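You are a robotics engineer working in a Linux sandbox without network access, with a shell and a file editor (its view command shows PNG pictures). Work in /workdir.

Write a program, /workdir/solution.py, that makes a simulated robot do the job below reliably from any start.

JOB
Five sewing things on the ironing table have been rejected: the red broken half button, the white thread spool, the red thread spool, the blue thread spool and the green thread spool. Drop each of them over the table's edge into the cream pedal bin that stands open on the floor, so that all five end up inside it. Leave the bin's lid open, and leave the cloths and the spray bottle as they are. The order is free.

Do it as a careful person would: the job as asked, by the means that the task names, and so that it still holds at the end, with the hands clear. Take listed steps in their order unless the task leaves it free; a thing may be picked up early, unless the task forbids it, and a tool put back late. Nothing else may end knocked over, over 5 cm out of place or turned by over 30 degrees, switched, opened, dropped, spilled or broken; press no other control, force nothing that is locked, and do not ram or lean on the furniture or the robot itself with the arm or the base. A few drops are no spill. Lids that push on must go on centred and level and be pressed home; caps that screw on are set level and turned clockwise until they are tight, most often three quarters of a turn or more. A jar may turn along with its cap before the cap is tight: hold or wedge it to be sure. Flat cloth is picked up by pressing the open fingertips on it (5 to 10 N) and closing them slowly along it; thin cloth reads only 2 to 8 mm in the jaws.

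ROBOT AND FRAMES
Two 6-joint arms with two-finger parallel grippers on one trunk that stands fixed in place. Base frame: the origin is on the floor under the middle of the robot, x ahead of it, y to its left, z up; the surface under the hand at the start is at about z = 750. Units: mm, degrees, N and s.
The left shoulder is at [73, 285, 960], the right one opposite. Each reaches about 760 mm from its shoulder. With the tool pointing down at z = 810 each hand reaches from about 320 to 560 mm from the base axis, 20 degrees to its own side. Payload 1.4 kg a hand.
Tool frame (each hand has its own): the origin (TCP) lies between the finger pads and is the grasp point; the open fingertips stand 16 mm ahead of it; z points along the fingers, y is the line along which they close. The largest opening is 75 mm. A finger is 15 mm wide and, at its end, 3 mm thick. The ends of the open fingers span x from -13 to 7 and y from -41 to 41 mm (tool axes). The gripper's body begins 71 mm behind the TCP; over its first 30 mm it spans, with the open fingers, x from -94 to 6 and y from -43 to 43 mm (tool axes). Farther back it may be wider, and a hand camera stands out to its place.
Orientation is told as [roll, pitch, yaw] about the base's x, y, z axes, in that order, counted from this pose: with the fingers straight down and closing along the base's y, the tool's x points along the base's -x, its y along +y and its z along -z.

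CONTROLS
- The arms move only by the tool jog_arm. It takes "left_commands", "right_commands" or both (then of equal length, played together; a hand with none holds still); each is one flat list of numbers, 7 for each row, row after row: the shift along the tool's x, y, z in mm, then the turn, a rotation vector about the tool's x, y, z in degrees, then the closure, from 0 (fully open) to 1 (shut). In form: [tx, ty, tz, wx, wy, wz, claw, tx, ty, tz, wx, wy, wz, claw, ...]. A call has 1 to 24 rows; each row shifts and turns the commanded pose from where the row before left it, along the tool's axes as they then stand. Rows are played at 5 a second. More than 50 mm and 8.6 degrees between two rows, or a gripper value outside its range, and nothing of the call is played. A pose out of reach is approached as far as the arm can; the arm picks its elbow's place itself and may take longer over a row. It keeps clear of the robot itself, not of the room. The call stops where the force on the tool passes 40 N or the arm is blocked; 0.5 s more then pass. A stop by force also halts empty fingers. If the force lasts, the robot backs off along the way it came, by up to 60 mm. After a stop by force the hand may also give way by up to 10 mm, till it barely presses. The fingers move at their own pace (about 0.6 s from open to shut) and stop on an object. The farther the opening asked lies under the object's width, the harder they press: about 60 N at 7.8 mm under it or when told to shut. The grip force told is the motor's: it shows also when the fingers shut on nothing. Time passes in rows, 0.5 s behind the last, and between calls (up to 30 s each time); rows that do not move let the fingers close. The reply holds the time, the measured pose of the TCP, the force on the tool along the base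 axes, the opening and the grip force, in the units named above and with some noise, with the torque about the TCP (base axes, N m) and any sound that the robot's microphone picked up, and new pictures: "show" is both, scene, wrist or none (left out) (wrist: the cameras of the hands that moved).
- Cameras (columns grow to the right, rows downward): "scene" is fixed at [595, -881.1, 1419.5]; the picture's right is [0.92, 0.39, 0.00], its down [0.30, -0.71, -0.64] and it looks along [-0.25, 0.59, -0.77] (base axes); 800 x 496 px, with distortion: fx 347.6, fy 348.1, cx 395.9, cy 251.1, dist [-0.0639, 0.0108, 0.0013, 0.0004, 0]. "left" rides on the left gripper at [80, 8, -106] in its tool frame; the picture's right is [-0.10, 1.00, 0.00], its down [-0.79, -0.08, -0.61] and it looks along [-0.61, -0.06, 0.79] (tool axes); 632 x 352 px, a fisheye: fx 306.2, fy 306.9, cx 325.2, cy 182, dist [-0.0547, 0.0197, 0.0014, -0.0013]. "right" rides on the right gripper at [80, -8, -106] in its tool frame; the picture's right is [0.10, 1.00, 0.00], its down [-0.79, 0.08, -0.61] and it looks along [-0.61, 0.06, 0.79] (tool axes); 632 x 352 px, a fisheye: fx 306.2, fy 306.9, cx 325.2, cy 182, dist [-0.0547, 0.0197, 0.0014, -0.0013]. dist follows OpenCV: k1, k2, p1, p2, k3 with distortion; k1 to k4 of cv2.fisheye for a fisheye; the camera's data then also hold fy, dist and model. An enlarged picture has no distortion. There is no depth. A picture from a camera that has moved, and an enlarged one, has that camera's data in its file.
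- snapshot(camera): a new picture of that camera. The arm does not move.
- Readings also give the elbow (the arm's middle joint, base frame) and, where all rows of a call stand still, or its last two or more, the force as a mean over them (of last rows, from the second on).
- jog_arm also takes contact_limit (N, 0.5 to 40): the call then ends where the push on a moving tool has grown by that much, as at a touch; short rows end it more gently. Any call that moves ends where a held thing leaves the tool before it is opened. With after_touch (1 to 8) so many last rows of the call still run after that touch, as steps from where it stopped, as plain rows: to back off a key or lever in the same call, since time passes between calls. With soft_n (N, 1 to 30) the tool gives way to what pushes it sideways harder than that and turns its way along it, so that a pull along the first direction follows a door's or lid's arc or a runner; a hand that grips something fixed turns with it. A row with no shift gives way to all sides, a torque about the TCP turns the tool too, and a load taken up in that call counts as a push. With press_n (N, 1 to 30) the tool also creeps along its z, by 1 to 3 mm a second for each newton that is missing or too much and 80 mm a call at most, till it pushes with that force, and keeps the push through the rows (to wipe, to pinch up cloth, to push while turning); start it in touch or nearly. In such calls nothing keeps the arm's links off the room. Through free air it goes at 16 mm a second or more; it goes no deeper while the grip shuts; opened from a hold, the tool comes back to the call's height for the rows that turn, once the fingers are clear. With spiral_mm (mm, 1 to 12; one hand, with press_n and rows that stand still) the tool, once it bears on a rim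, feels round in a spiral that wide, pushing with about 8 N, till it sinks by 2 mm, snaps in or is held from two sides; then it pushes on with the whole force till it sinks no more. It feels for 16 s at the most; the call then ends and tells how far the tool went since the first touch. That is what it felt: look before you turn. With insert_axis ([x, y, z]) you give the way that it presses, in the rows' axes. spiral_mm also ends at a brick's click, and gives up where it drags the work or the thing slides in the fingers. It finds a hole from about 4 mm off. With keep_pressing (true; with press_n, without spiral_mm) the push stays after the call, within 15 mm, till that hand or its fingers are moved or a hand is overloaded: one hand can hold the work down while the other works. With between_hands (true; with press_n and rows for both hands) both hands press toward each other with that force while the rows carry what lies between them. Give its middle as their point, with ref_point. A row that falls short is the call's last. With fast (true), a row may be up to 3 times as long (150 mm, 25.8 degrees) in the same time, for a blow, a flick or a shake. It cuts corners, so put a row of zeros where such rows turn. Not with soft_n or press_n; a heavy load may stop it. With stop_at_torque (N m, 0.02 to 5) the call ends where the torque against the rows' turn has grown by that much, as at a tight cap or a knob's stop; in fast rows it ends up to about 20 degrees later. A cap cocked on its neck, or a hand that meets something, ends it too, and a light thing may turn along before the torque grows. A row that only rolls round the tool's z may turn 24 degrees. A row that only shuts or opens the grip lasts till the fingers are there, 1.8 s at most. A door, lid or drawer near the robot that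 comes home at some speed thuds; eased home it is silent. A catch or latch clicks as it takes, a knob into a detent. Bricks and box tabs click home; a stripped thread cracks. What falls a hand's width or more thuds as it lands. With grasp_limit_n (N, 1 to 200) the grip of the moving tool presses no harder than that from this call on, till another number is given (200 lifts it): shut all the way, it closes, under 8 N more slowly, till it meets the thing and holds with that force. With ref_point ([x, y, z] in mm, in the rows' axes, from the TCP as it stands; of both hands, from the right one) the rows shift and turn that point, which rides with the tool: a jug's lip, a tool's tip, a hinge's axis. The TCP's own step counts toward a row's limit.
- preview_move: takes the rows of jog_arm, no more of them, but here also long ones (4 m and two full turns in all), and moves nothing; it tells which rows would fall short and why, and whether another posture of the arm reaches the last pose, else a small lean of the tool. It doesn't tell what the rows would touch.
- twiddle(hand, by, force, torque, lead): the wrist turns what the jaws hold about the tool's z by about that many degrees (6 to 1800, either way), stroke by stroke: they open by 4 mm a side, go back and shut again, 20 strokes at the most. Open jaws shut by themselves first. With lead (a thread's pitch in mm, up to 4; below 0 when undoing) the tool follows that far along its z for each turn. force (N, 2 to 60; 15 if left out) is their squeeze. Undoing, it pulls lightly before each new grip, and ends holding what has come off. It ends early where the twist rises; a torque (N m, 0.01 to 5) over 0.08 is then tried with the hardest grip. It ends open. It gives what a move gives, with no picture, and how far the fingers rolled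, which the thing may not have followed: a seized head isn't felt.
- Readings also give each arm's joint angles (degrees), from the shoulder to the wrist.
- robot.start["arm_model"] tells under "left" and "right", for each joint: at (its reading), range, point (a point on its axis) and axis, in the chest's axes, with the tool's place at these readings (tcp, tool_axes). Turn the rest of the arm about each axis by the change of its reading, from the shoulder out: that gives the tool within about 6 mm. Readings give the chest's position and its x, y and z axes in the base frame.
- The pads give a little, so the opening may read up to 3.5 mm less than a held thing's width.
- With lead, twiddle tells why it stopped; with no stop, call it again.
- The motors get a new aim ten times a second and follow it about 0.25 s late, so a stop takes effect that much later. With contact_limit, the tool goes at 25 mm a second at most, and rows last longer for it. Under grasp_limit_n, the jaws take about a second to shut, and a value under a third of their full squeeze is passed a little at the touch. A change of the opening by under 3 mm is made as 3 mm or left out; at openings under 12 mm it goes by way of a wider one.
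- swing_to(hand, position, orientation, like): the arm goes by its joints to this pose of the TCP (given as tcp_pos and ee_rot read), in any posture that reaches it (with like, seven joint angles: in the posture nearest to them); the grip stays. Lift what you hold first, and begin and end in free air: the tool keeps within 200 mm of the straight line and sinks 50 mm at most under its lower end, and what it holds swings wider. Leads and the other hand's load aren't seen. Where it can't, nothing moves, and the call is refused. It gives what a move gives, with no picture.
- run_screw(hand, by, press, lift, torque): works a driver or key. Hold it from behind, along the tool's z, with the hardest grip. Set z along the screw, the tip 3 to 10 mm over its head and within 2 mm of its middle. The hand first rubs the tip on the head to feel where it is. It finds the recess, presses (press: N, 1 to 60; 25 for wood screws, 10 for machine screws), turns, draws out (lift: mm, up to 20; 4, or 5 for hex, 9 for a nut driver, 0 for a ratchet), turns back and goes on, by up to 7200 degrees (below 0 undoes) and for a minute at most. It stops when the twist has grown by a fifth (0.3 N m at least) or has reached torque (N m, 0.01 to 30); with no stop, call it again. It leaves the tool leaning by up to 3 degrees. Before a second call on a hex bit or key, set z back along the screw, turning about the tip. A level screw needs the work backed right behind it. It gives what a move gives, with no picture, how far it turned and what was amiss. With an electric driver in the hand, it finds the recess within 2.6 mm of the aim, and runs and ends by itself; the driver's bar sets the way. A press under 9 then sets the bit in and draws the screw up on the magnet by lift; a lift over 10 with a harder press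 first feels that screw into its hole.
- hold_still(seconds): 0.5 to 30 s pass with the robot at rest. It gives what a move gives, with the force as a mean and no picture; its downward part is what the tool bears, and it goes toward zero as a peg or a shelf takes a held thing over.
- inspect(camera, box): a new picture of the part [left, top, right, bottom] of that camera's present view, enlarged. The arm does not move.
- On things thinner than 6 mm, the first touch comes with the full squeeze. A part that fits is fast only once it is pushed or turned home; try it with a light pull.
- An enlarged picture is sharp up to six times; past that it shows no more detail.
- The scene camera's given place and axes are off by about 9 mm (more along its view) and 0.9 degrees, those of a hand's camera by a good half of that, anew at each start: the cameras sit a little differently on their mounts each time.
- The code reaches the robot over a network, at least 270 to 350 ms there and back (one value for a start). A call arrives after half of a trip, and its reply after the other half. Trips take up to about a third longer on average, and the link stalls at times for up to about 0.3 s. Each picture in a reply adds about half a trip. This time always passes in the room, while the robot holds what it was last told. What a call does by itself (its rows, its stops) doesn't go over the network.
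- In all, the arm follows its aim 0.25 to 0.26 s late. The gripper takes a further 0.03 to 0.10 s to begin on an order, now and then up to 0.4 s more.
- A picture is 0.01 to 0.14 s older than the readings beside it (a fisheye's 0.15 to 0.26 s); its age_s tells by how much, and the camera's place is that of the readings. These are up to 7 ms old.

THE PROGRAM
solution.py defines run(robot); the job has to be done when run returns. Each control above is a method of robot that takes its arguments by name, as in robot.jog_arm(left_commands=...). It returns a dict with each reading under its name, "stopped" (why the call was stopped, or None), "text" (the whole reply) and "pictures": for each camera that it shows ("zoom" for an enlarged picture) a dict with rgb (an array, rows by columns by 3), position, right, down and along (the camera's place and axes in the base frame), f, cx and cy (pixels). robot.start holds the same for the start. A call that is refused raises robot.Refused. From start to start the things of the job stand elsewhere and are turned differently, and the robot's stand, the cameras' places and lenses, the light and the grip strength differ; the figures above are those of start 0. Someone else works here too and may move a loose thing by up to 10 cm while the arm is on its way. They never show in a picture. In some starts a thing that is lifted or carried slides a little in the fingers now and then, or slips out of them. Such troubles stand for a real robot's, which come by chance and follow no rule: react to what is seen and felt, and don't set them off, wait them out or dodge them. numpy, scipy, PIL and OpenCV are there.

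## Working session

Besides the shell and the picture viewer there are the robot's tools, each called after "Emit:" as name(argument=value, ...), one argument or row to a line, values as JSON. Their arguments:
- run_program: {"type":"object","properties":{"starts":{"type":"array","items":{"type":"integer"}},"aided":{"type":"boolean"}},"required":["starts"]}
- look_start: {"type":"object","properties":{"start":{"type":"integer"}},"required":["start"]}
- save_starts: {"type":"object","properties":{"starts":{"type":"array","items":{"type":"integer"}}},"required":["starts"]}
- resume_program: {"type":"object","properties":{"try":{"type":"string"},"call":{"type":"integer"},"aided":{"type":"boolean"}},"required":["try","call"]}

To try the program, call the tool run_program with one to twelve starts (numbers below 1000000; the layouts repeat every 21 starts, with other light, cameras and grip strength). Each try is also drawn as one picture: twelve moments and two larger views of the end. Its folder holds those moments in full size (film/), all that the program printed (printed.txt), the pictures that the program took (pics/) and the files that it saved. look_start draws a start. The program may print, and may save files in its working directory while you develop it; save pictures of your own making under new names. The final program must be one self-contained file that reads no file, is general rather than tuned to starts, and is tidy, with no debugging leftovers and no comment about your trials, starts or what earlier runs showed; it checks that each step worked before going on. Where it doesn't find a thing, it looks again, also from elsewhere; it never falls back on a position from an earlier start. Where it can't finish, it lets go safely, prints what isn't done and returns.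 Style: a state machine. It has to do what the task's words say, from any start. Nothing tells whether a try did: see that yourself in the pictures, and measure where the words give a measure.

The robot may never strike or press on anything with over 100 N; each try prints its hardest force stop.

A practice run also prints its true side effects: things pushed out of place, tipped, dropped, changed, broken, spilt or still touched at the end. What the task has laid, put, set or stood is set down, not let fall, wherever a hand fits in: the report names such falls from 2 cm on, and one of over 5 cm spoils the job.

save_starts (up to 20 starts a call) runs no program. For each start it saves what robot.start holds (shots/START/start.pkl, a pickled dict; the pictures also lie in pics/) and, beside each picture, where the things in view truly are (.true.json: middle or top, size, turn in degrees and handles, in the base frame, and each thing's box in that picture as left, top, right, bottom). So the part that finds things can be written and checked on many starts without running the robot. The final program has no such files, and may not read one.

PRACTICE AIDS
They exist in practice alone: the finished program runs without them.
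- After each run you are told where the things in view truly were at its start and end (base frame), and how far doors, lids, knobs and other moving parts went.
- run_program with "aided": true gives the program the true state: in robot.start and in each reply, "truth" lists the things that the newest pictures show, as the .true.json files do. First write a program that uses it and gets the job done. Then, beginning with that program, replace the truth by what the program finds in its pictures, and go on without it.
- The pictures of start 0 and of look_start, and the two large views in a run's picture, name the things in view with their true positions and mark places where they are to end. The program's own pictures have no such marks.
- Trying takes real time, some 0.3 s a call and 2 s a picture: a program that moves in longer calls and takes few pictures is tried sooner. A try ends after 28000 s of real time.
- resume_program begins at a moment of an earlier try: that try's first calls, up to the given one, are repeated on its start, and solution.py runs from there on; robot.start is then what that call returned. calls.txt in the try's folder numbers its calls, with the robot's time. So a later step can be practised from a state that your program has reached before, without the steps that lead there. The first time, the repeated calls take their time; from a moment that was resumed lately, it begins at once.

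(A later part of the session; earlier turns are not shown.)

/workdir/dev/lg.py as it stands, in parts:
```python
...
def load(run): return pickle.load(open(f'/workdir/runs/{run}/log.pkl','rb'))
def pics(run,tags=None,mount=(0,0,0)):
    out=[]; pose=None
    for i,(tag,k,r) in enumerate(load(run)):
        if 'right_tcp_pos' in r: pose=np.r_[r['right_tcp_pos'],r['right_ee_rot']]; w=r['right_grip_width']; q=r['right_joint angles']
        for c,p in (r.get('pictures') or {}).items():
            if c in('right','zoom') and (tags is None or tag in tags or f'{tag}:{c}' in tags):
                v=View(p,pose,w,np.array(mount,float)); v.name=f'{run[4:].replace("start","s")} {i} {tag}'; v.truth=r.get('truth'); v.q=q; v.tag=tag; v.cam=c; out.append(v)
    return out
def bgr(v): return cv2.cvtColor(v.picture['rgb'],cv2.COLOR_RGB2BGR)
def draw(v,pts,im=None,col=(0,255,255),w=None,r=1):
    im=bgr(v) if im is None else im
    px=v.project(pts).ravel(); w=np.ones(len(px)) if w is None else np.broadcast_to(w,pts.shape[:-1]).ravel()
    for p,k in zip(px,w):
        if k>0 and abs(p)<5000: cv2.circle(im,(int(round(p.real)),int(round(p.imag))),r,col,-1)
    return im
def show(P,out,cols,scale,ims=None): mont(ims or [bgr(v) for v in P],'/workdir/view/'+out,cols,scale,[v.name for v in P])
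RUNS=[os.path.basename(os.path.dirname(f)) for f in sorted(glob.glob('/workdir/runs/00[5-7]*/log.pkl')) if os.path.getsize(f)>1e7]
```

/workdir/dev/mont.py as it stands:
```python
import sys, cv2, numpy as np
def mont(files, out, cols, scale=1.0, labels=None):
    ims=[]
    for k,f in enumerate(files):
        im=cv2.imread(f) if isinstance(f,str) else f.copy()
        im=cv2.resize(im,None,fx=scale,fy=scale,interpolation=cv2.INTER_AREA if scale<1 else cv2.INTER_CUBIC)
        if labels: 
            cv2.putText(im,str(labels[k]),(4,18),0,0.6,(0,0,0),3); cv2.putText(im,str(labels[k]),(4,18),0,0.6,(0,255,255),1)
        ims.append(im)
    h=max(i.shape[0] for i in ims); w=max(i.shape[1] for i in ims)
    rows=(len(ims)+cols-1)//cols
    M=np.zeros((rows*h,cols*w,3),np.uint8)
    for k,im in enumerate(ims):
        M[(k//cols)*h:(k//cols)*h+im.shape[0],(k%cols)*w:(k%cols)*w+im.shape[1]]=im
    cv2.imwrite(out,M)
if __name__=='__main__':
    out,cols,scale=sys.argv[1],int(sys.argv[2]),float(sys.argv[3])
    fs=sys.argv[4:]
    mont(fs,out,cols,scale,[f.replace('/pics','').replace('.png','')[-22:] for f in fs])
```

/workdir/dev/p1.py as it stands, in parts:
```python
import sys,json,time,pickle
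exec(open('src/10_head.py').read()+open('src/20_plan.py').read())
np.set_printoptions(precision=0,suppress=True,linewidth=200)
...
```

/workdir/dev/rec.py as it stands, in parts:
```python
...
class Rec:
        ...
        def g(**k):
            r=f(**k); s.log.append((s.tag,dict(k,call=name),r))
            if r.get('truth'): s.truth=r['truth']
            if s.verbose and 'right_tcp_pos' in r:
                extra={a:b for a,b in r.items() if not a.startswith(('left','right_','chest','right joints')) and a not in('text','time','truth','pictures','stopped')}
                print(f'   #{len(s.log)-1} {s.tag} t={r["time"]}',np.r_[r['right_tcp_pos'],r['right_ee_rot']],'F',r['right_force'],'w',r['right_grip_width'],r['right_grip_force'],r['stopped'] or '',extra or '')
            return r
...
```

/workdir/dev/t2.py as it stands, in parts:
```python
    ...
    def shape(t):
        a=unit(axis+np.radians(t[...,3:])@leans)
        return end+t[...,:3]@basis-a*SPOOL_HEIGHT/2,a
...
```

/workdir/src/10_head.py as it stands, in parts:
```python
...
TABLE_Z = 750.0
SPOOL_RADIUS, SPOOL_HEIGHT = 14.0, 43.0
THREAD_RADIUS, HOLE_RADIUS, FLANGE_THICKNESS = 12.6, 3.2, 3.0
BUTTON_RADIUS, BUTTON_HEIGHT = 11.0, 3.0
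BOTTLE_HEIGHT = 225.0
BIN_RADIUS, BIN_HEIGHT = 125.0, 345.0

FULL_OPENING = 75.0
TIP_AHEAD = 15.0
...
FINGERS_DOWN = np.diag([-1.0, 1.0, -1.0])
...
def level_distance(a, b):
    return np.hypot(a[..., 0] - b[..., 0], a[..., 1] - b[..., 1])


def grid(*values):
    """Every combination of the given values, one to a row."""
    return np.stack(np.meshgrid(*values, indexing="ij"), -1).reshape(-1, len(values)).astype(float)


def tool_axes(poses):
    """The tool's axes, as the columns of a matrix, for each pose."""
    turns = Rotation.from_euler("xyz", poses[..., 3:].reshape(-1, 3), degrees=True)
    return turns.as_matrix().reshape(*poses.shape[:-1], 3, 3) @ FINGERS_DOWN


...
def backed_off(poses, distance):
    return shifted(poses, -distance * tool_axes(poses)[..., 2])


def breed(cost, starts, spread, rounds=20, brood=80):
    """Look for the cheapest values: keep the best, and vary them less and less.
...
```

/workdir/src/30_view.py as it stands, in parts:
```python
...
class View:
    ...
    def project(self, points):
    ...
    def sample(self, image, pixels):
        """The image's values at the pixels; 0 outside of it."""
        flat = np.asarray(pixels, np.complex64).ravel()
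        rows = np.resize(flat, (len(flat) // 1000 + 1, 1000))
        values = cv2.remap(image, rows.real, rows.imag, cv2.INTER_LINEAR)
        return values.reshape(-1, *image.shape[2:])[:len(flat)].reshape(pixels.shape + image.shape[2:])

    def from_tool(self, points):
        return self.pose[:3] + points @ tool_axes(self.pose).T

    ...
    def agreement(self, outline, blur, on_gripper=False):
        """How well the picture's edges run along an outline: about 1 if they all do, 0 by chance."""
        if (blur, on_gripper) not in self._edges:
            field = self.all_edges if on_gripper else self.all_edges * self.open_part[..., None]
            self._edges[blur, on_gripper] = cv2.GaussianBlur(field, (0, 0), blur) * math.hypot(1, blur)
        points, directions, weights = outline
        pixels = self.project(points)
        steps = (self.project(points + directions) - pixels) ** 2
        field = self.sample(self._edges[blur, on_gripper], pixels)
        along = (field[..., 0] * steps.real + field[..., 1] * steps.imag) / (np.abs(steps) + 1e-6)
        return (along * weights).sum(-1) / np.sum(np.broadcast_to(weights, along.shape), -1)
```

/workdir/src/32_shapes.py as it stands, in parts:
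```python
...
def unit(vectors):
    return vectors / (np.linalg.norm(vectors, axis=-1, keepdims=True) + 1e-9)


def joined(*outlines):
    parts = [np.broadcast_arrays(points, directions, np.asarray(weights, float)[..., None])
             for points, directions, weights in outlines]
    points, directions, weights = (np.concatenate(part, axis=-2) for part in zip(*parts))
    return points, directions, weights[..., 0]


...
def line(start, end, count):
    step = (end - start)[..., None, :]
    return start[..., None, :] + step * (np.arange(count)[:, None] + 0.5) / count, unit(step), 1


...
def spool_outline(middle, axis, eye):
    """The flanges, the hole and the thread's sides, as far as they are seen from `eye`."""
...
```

View /workdir/view/a.png

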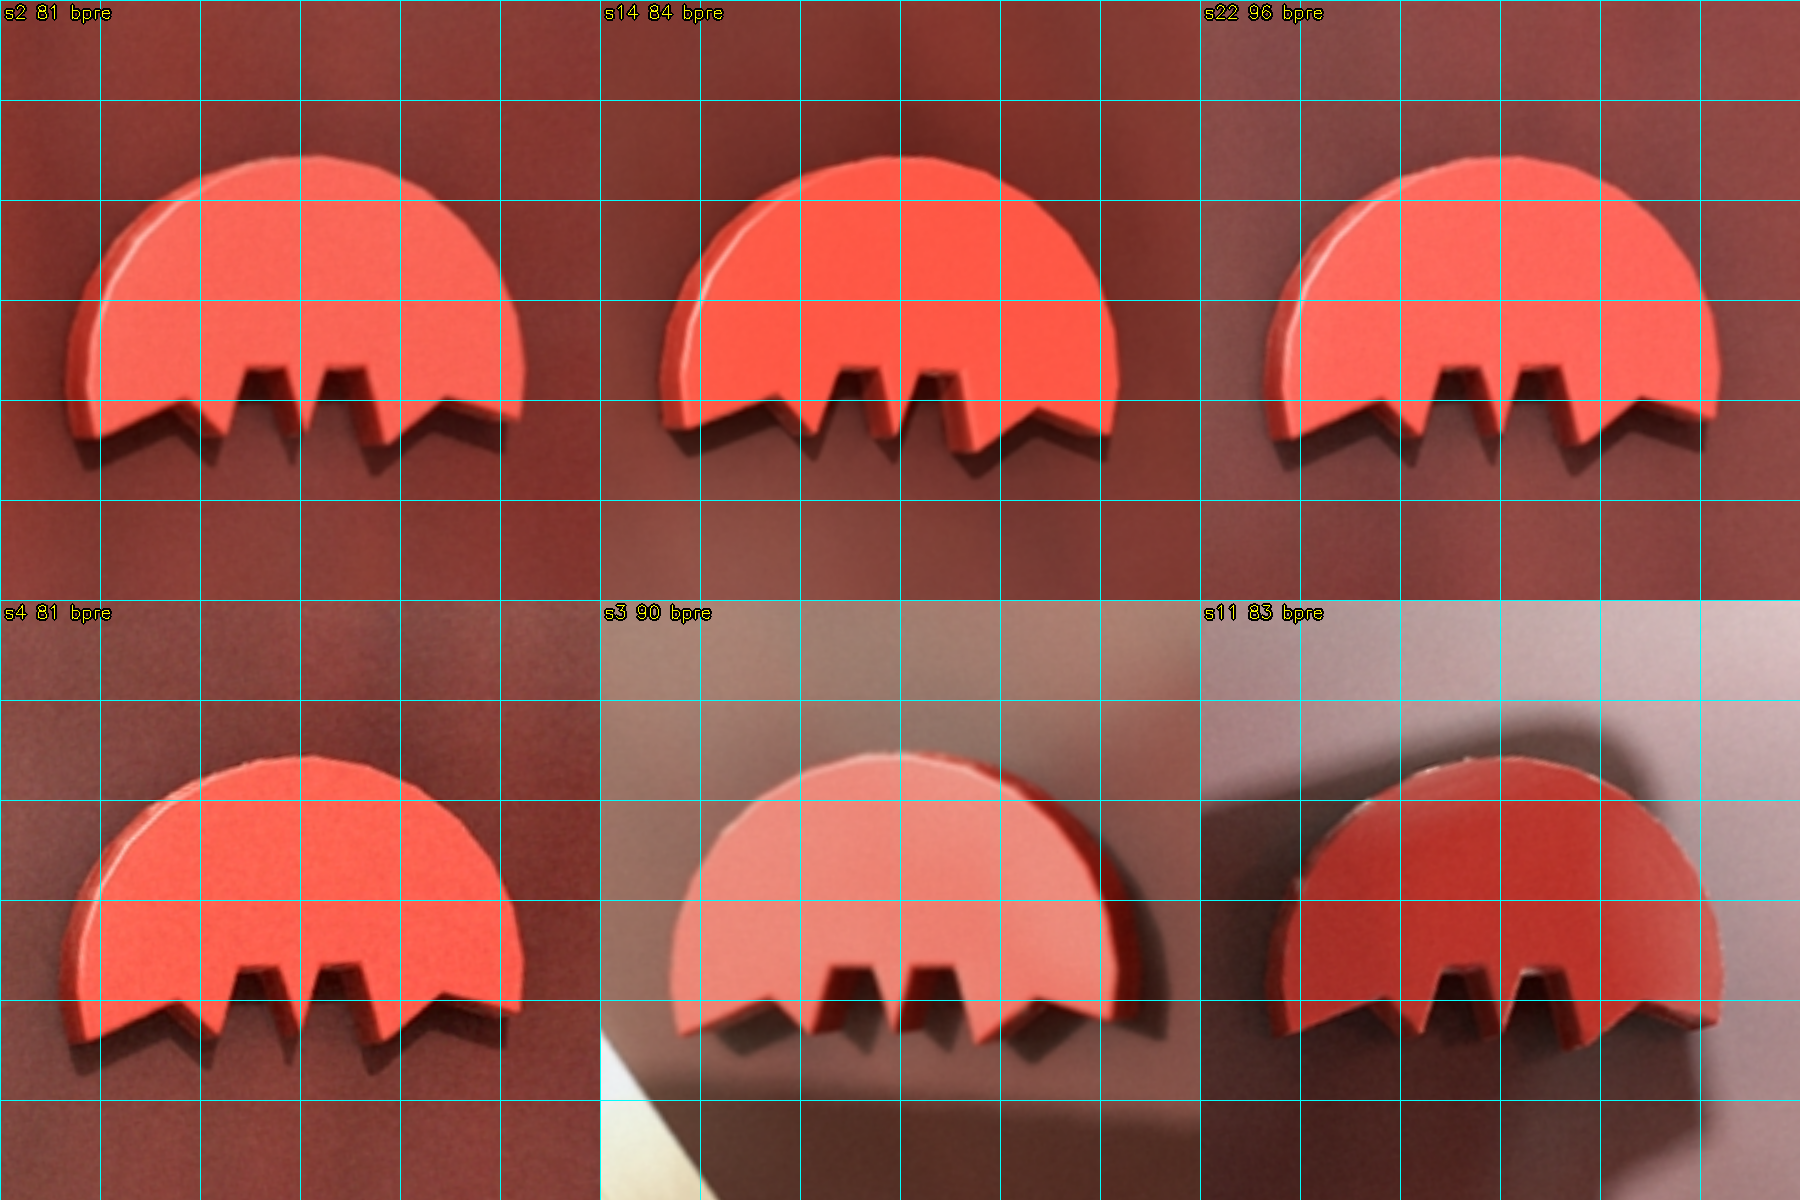

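```bash
cd /workdir; python - <<'E'
import re
p='src/10_head.py'; s=open(p).read()
s=s.replace('''BUTTON_RADIUS, BUTTON_HEIGHT = 11.0, 3.0
''','''BUTTON_RADIUS, BUTTON_HEIGHT = 11.0, 3.0
# Half of the button's broken edge, from the middle of its circle; x points to its round side.
BUTTON_BREAK = np.array([[-2.7, 10.7, 0], [-1.2, 6.7, 0], [-3.2, 4.1, 0], [0.4, 3, 0], [0.4, 1.1, 0],
                         [-3, 0, 0]])
''')
open(p,'w').write(s)
p='src/30_view.py'; s=open(p).read()
s=s.replace('''    def from_tool(self, points):''','''    def plan(self, points):
        """The colours at these points, and whether they are in sight."""
        pixels = self.project(points)
        return self.sample(self.rgb, pixels), self.sample(self.open_part, pixels) > 0.5

    def from_tool(self, points):''')
s=s.replace('''        if (blur, on_gripper) not in self._edges:''','''        blur = float(2 ** np.round(np.log2(max(blur, 1))))
        if (blur, on_gripper) not in self._edges:''')
open(p,'w').write(s)
E
cat > src/34_fit.py <<'E'
def standing_outline(top, frame, eye):
    return spool_outline(top - frame[..., 2] * SPOOL_HEIGHT / 2, frame[..., 2], eye)


def lying_outline(middle, frame, eye):
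    return spool_outline(middle, frame[..., 0], eye)


def button_outline(centre, frame, _):
    corners = np.vstack([BUTTON_BREAK, BUTTON_BREAK[-2::-1] * [1, -1, 1]])
    corners = [centre + frame @ corner for corner in corners]
    return joined(arc(centre, frame[..., 0], frame[..., 1], BUTTON_RADIUS, 40, 206),
                  *[line(a, b, 2) for a, b in zip(corners, corners[1:])])


@dataclass(frozen=True)
class Shape:
    """A kind of thing: its outline, the height of its own origin, and how to search for it."""
    outline: callable
    z: float
    step: float
    turns: range


STANDING_SPOOL = Shape(standing_outline, TABLE_Z + SPOOL_HEIGHT, 1.5, range(1))
LYING_SPOOL = Shape(lying_outline, TABLE_Z + SPOOL_RADIUS, 2.0, range(0, 180, 12))
BUTTON = Shape(button_outline, TABLE_Z + BUTTON_HEIGHT, 1.5, range(0, 360, 20))


@dataclass
class Sighting:
    """Where a thing was seen, how it is turned about the upright, and how well its outline fitted."""
    shape: Shape
    place: np.ndarray
    turn: float
    score: float = 0.0
    frame: np.ndarray = None


def fit(view, shape, guess, reach):
    """Lay the shape's outline on the picture's edges, within `reach` of the guessed place.

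    The camera's place and lean are only roughly known, so the depth and the lean are fitted too.
    """
    distance = np.linalg.norm(guess - view.place)
    ray = unit(guess - view.place)
    aside = unit(np.cross(ray, view.axes[:, 1]))
    basis = np.array([aside, np.cross(ray, aside), ray])
    blur = 0.5 * shape.step * view.focal[0] / distance
    doubt = np.array([np.inf, np.inf, 6 + distance / 25, 4, 4, np.inf])

    def placed(trials):
        return guess + trials[..., :3] @ basis, tool_axes(trials[..., [0, 1, 2, 3, 4, 5]]) @ FINGERS_DOWN

    def cost(trials, share):
        outline = shape.outline(*placed(trials), view.place)
        return 0.008 * ((trials / doubt) ** 2).sum(-1) - view.agreement(outline, blur * share)

    shifts = np.arange(-reach, reach + 0.1, shape.step)
    spread = [shape.step / 2, shape.step / 2, doubt[2] / 2, 2, 2, shape.turns.step / 2]
    best, least = breed(cost, grid(shifts, shifts, [0], [0], [0], shape.turns), spread)
    place, frame = placed(best)
    return Sighting(shape, place, best[5], -least, frame)


# ---------------------------------------------------------------- finding the things

PLAN_STEP = 2.0
PLAN_XS, PLAN_YS = np.arange(130, 720, PLAN_STEP), np.arange(-560, 330, PLAN_STEP)


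def table_plan(z):
    return grid(PLAN_XS, PLAN_YS, [z]).reshape(len(PLAN_XS), len(PLAN_YS), 3)


def smoothed(image, sigma):
    return cv2.GaussianBlur(image, (0, 0), sigma)


def peaks(response, points, least, count):
    """The points of the highest separate peaks of a response."""
    tops = (response > least) & (response == cv2.dilate(response, np.ones((13, 13))))
    return points[tops][np.argsort(-response[tops])[:count]]


def spool_top_guesses(view):
    points = table_plan(STANDING_SPOOL.z)
    colours, seen = view.plan(points)
    radii = PLAN_STEP * np.hypot(*np.mgrid[-9:10, -9:10])
    top = smoothed(((radii < SPOOL_RADIUS) & (radii > HOLE_RADIUS)).astype(np.float32), 0.6)
    likeness = cv2.matchTemplate(np.pad(np.sqrt(colours.min(-1)), 9), top, cv2.TM_CCOEFF_NORMED)
    return peaks(likeness * seen, points, 0.45, 8)


def button_guesses(view):
    points = table_plan(BUTTON.z)
    colours, seen = view.plan(points)
    red, green, blue = np.moveaxis(colours, -1, 0)
    redness = np.maximum(red - green - np.abs(green - blue), 0)
    around = cv2.morphologyEx(smoothed(redness, 1), cv2.MORPH_OPEN, np.ones((13, 13)))
    return peaks(smoothed(redness - around, 2) * seen, points, 12, 4)
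E
cat > dev/t3.py <<'E'
from lg import *
M=pickle.load(open('/workdir/dev/mounts.pkl','rb'))
R=[]
for run in RUNS[int(sys.argv[1])::2]:
    for v in pics(run,['start','survey','pre:right','bpre:right'],M[run]):
        for shape,g,key in((STANDING_SPOOL,spool_top_guesses,'spool'),(BUTTON,button_guesses,'button')):
            S=[np.array(t['centre'],float) for t in v.truth if key in t['name']]
            t0=time.time(); G=g(v); used=set()
            for rank,p in enumerate(G):
                s=fit(v,shape,p,3)
                d=[level_distance(s.place,q) for q in S]; k=int(np.argmin(d)) if d else -1; ok=bool(d) and d[k]<35
                if ok: used.add(k)
                R.append(dict(run=run,name=v.name,tag=v.tag,key=key,rank=rank,ok=ok,score=s.score,place=s.place,turn=s.turn,frame=s.frame,true=S[k] if ok else None,guess=p))
            for k,q in enumerate(S):
                q=np.r_[q[:2],shape.z]
                if k not in used: R.append(dict(run=run,name=v.name,tag=v.tag,key=key,rank=-1,ok=None,score=0,place=q,true=q,seen=v.plan(q[None])[1][0]))
    print(run,time.time()-t0,flush=True)
pickle.dump(R,open(f'/workdir/dev/det{sys.argv[1]}.pkl','wb'))
E
cd dev; export OMP_NUM_THREADS=1 OPENBLAS_NUM_THREADS=1; time (python t3.py 0 & python t3.py 1; wait)
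python - <<'E'
from lg import *
R=sum([pickle.load(open(f'det{k}.pkl','rb')) for k in(0,1)],[])
for key in('spool','button'):
  for tags in(('start','survey'),('pre','bpre')):
    r=[x for x in R if x['key']==key and x['tag'] in tags]
    T=np.array([x['score'] for x in r if x['ok']]); F=np.array([x['score'] for x in r if x['ok'] is False])
    np.set_printoptions(precision=2)
    print(key,tags,len(T),np.percentile(T,[0,2,5,10,25,50,100]),'false',len(F),np.percentile(F,[50,90,95,99,100]),'missed seen',sum(1 for x in r if x['ok'] is None and x['seen']),'ranks',np.bincount([x['rank'] for x in r if x['ok']]))
E
```

```text
005_start19 0.11531925201416016
005_start0 0.12755608558654785
006_start1 0.11169719696044922
005_start2 0.11211681365966797
006_start9 0.10671544075012207
006_start40 0.10920929908752441
007_start14 0.09953761100769043
007_start11 0.0960073471069336
007_start22 0.10446953773498535
007_start18 0.09839797019958496
007_start4 0.09705424308776855
007_start3 0.0992591381072998
007_start7 0.09740877151489258
007_start5 0.10186266899108887
real	0m30.546s
user	0m59.955s
sys	0m0.510s
Traceback (most recent call last):
  File "<stdin>", line 8, in <module>
IndexError: index -1 is out of bounds for axis 0 with size 0
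```

```bash
cd /workdir/dev; cat > s3.py <<'E'
from lg import *
R=sum([pickle.load(open(f'det{k}.pkl','rb')) for k in(0,1)],[])
np.set_printoptions(precision=2)
for key in('spool','button'):
  for tags in(('start','survey'),('pre','bpre')):
    r=[x for x in R if x['key']==key and x['tag'] in tags]
    T=np.array([x['score'] for x in r if x['ok']]+[-1][:0]); F=np.array([x['score'] for x in r if x['ok'] is False])
    if len(T)==0: print(key,tags,'none',len(F)); continue
    print(key,tags,len(T),np.percentile(T,[0,2,5,10,25,50,100]),'false',len(F),np.percentile(F,[50,90,95,99,100]),'missed seen',sum(1 for x in r if x['ok'] is None and x['seen']),'ranks',np.bincount([x['rank'] for x in r if x['ok']]))
E
python - <<'E'
from lg import *
for tag,k,r in load(RUNS[0])[:22]: print(tag,k.get('call'),list((r.get('pictures') or {}).keys()),len(r.get('truth') or []))
E
python s3.py
```

```text
start None ['scene', 'right', 'left'] 11
park jog_arm [] 11
park jog_arm [] 10
survey jog_arm [] 10
survey snapshot ['right'] 10
survey jog_arm [] 10
survey snapshot ['right'] 10
survey jog_arm [] 10
survey snapshot ['right'] 10
survey jog_arm [] 9
survey snapshot ['right'] 9
survey snapshot ['scene'] 9
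approach jog_arm [] 11
pre snapshot ['right'] 11
pre inspect ['zoom'] 11
down jog_arm [] 11
down jog_arm [] 11
at inspect ['zoom'] 11
shut jog_arm [] 11
shut jog_arm [] 11
lift jog_arm [] 11
lift inspect ['zoom'] 11Traceback (most recent call last):
  File "/workdir/dev/s3.py", line 9, in <module>
    print(key,tags,len(T),np.percentile(T,[0,2,5,10,25,50,100]),'false',len(F),np.percentile(F,[50,90,95,99,100]),'missed seen',sum(1 for x in r if x['ok'] is None and x['seen']),'ranks',np.bincount([x['rank'] for x in r if x['ok']]))
                                                                               ~~~~~~~~~~~~~^^^^^^^^^^^^^^^^^^^^^
    return _quantile_unchecked(
        a, q, axis, out, overwrite_input, method, keepdims, weights)
    return _ureduce(a,
                    func=_quantile_ureduce_func,
    ...<5 lines>...
                    overwrite_input=overwrite_input,
                    method=method)
    r = func(a, **kwargs)
    result = _quantile(arr,
                       quantiles=q,
    ...<2 lines>...
                       out=out,
                       weights=wgt)
    slices_having_nans = np.isnan(arr[-1, ...])
                                  ~~~^^^^^^^^^
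IndexError: index -1 is out of bounds for axis 0 with size 0
```

```bash
cd /workdir/dev; sed -i "s/if x\['ok'\] is False/if x['ok'] is not None and not x['ok']/" s3.py; python s3.py
```

```text
spool ('start', 'survey') 181 [0.14 0.28 0.36 0.39 0.46 0.52 0.7 ] false 379 [0.11 0.2  0.29 0.48 0.61] missed seen 22 ranks [63 53 41 14  4  2  3  1]
spool ('pre', 'bpre') 100 [0.1  0.15 0.26 0.45 0.52 0.6  0.77] false 452 [0.11 0.18 0.2  0.25 0.34] missed seen 27 ranks [49 24 14  5  5  2  0  1]
button ('start', 'survey') 35 [0.2  0.22 0.27 0.3  0.35 0.42 0.51] false 244 [0.25 0.37 0.42 0.46 0.48] missed seen 20 ranks [31  3  1]
button ('pre', 'bpre') 45 [0.15 0.2  0.25 0.29 0.43 0.52 0.66] false 231 [0.24 0.35 0.46 0.54 0.73] missed seen 9 ranks [37  3  5]
```

```bash
cd /workdir/dev; cat > v3.py <<'E'
from lg import *
M=pickle.load(open('/workdir/dev/mounts.pkl','rb'))
R=sum([pickle.load(open(f'det{k}.pkl','rb')) for k in(0,1)],[])
key=sys.argv[1]; thr=float(sys.argv[2]); shape={'spool':STANDING_SPOOL,'button':BUTTON}[key]
r=[x for x in R if x['key']==key]
A=sorted([x for x in r if x['ok'] is not None and not x['ok']],key=lambda x:-x['score'])[:24]
B=sorted([x for x in r if x['ok']],key=lambda x:x['score'])[:24]
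C=[x for x in r if x['ok'] is None and x['seen']][:48]
V={}
for run in RUNS:
    for v in pics(run,['start','survey','pre:right','bpre:right'],M[run]): V[v.name]=v
ims=[];L=[]
for lab,X in(('F',A),('T',B),('M',C)):
    for x in X:
        v=V[x['name']]; c=v.project(x['place']); h=max(20,int(35*v.focal[0]/np.linalg.norm(x['place']-v.place)))
        im=cv2.getRectSubPix(bgr(v),(2*h,2*h),(float(c.real),float(c.imag))); im=cv2.resize(im,(156,156),interpolation=cv2.INTER_CUBIC)
        if 'frame' in x:
            o=shape.outline(x['place'],x['frame'],v.place)
            for p,w in zip(v.project(o[0]),o[2]):
                if w>0: q=(p-c)*156/(2*h)+77.5+77.5j; cv2.circle(im,(int(round(q.real)),int(round(q.imag))),0,(0,255,0),-1)
        cv2.putText(im,x['name'],(2,150),0,0.45,(0,255,255),1)
        ims.append(im); L.append(lab+'%.2f'%x['score'])
mont(ims,'/workdir/view/'+sys.argv[3],12,1,L)
E
python v3.py spool 0.3 a.png; python v3.py button 0.3 b.png
```

```text
(no output)
```

View /workdir/view/a.png

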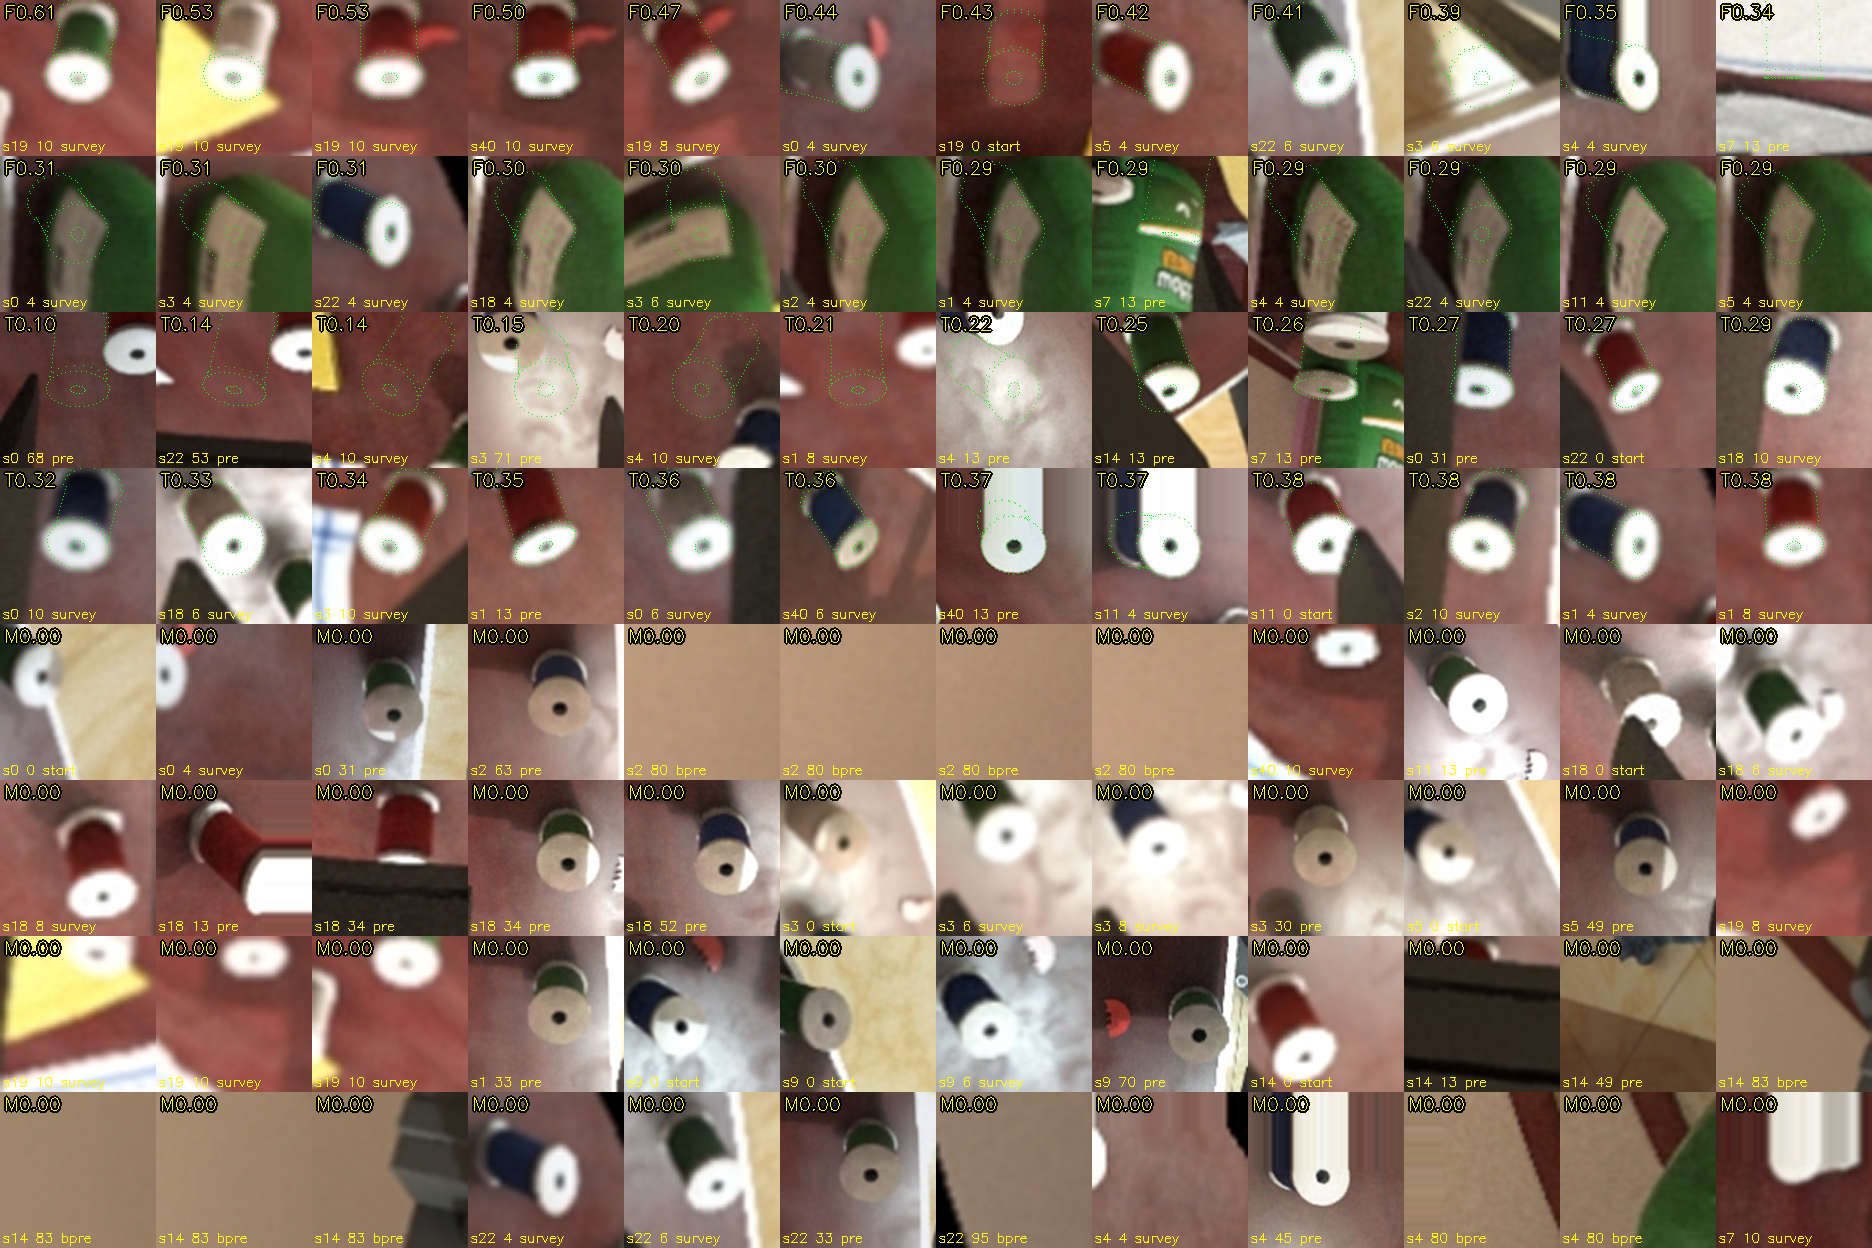

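View /workdir/view/b.png

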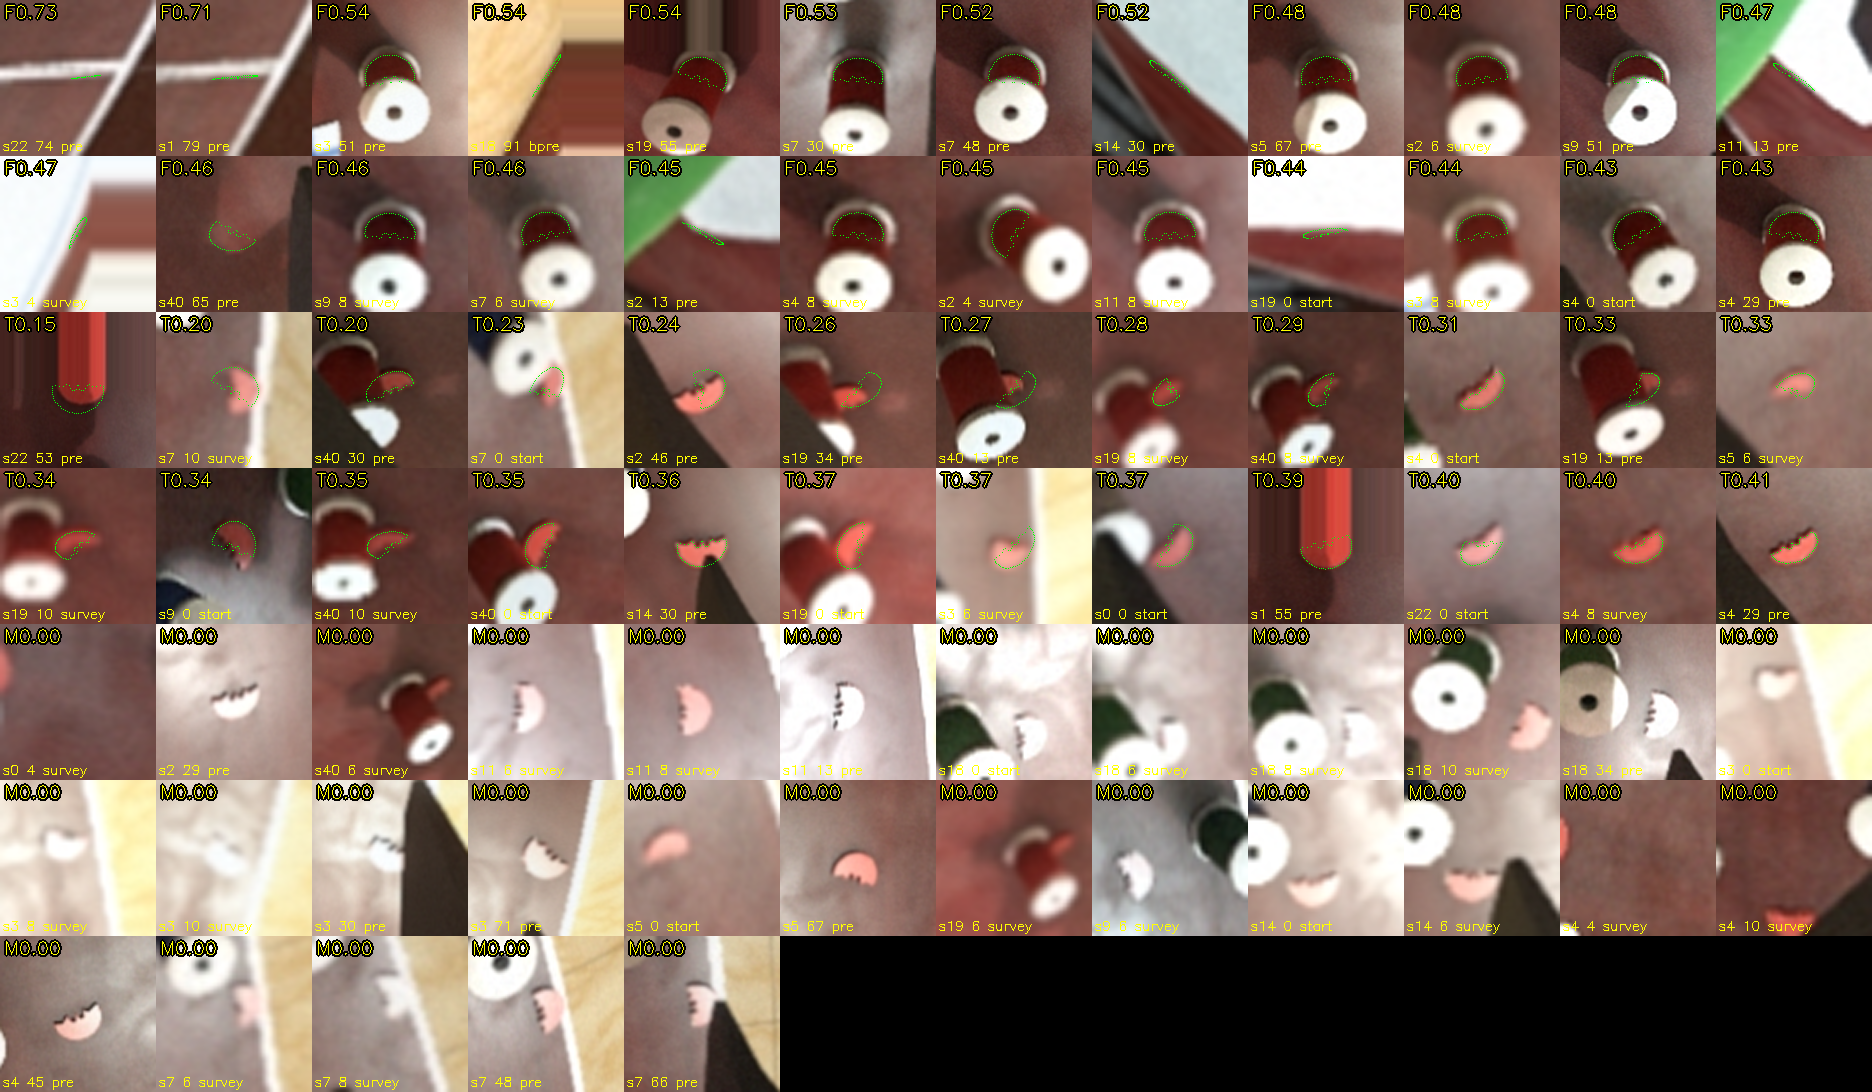

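```bash
cd /workdir/dev; python - <<'E'
from lg import *
M=pickle.load(open('/workdir/dev/mounts.pkl','rb'))
ims=[];P=[]
for run,k in (('005_start0',0),('005_start19',1),('007_start4',1),('007_start7',1),('007_start14',2),('006_start40',0)):
    v=pics(run,['at'],M[run])[k]
    S=[np.array(t['centre']) for t in v.truth if 'spool' in t['name']]
    s=min(S,key=lambda q:level_distance(q,v.pose)); f=fit(v,STANDING_SPOOL,np.r_[s[:2],793],20)
    o=f.shape.outline(f.place,f.frame,v.place); ims.append(draw(v,o[0],w=o[2],r=2)); v.name+=' %.2f'%f.score; P.append(v)
show(P,'a.png',3,1,ims)
E
```

```text
(no output)
```

View /workdir/view/a.png

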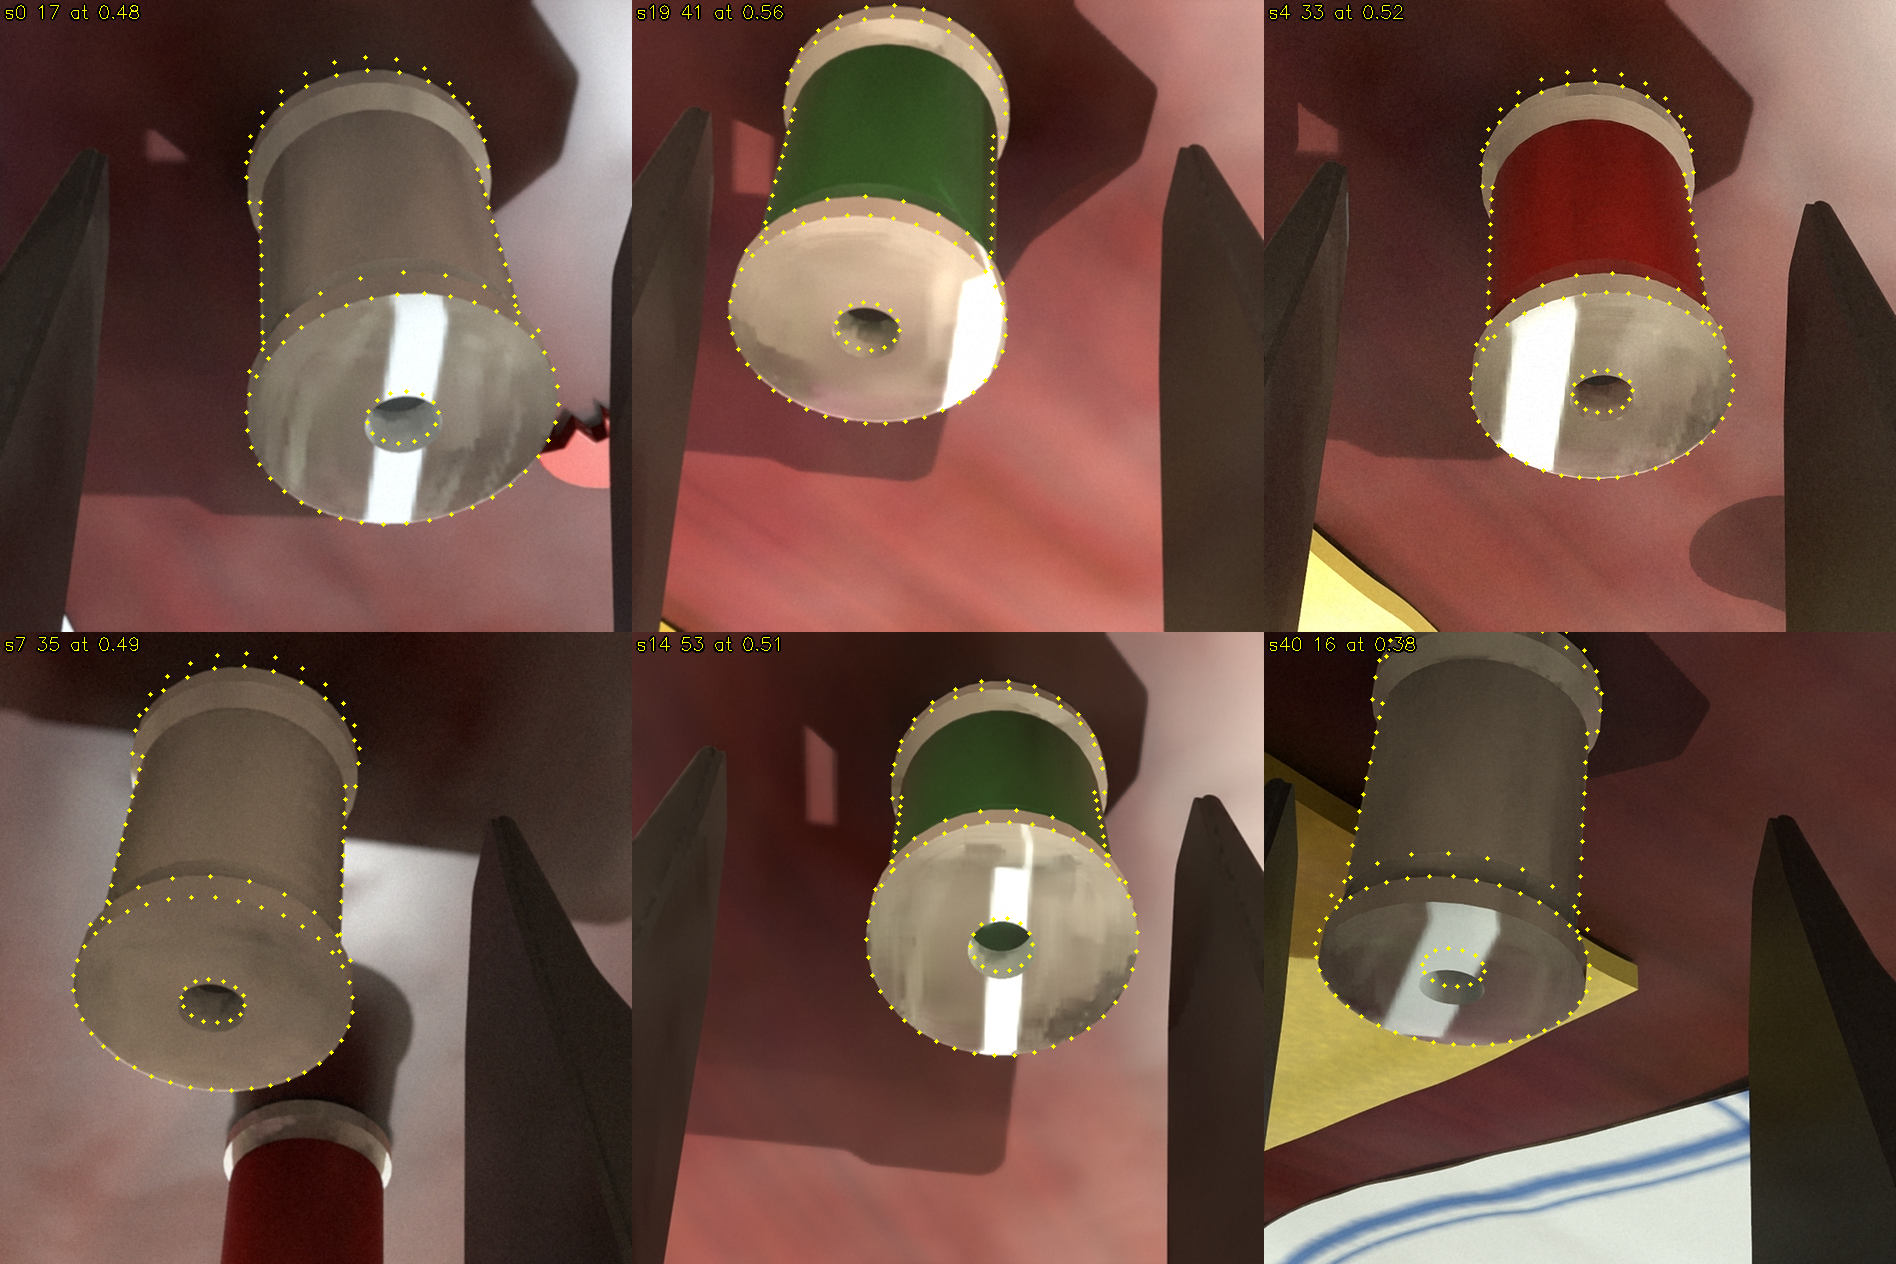

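```bash
cd /workdir/dev; cat > t4.py <<'E'
from lg import *
import lg
from scipy.optimize import minimize
M=pickle.load(open('/workdir/dev/mounts.pkl','rb'))
Pm=dict(H=42.5,rf=14,t=3,ts=5,rt=12.6,rh=3.2,rb=14)
def outl(top,frame,eye):
    axis=frame[...,2]; H=Pm['H']; middle=top-axis*H/2
    aside = unit(np.cross(axis, eye - middle)); facing = np.cross(aside, axis)
    near, far = top, top-axis*H
    rim=Pm['t']*axis; ts=Pm['ts']*axis
    points, directions, _ = joined(
        arc(near - rim, facing, aside, 14, 10, 150),
        arc(far + ts, facing, aside, Pm['rt'], 14, 160),
        arc(far, facing, aside, Pm['rb'], 16, 190),
        *[line(near - ts + side * aside, far + ts + side * aside, 14) for side in (Pm['rt'], -Pm['rt'])])
    rays = points - eye
    reach = ((near - eye) * axis).sum(-1)[..., None] / ((rays * axis[..., None, :]).sum(-1) - 1e-6)
    off_face = np.linalg.norm(eye + rays * reach[..., None] - near[..., None, :], axis=-1)
    return joined((points, directions, np.clip(off_face - SPOOL_RADIUS, 0, 1)),
                  arc(near, facing, aside, Pm['rf'], 40), arc(near, facing, aside, Pm['rh'], 14))
sh=Shape(outl,793,1.5,range(1))
V=[]
for run in RUNS:
    for v in pics(run,['at','pre:zoom'],M[run])[1::3]:
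        S=[np.array(t['centre']) for t in v.truth if 'spool' in t['name']]
        s=min(S,key=lambda q:level_distance(q,backed_off(v.pose,-75 if v.tag=='pre' else 0))); f=fit(v,sh,np.r_[s[:2],793],20); V.append([v,f])
np.set_printoptions(precision=2)
for it in range(4):
    for k in Pm:
        c=Pm[k]; xs=c+np.linspace(-1.2,1.2,13); sc=[]
        for x in xs:
            Pm[k]=x; sc.append(np.mean([v.agreement(outl(f.place,f.frame,v.place),2) for v,f in V]))
        Pm[k]=xs[np.argmax(sc)]
    for e in V: e[1]=fit(e[0],sh,e[1].place,1.5)
    print({k:round(float(x),2) for k,x in Pm.items()},np.percentile([f.score for v,f in V],[0,10,50,90]),flush=True)
ims=[draw(v,outl(f.place,f.frame,v.place)[0],w=outl(f.place,f.frame,v.place)[2],r=2) for v,f in V[:6]]
show([v for v,f in V[:6]],'a.png',3,1,ims)
E
python t4.py
```

```text
{'H': 42.3, 'rf': 14.0, 't': 3.0, 'ts': 6.2, 'rt': 12.6, 'rh': 3.0, 'rb': 14.0} [0.28 0.41 0.52 0.68]
{'H': 41.9, 'rf': 14.0, 't': 3.0, 'ts': 6.4, 'rt': 12.6, 'rh': 3.0, 'rb': 14.2} [0.31 0.49 0.59 0.73]
{'H': 41.7, 'rf': 14.0, 't': 3.0, 'ts': 6.4, 'rt': 12.8, 'rh': 3.0, 'rb': 14.2} [0.33 0.49 0.59 0.73]
{'H': 41.5, 'rf': 14.0, 't': 3.0, 'ts': 6.6, 'rt': 12.8, 'rh': 3.0, 'rb': 14.4} [0.36 0.49 0.62 0.74]
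```

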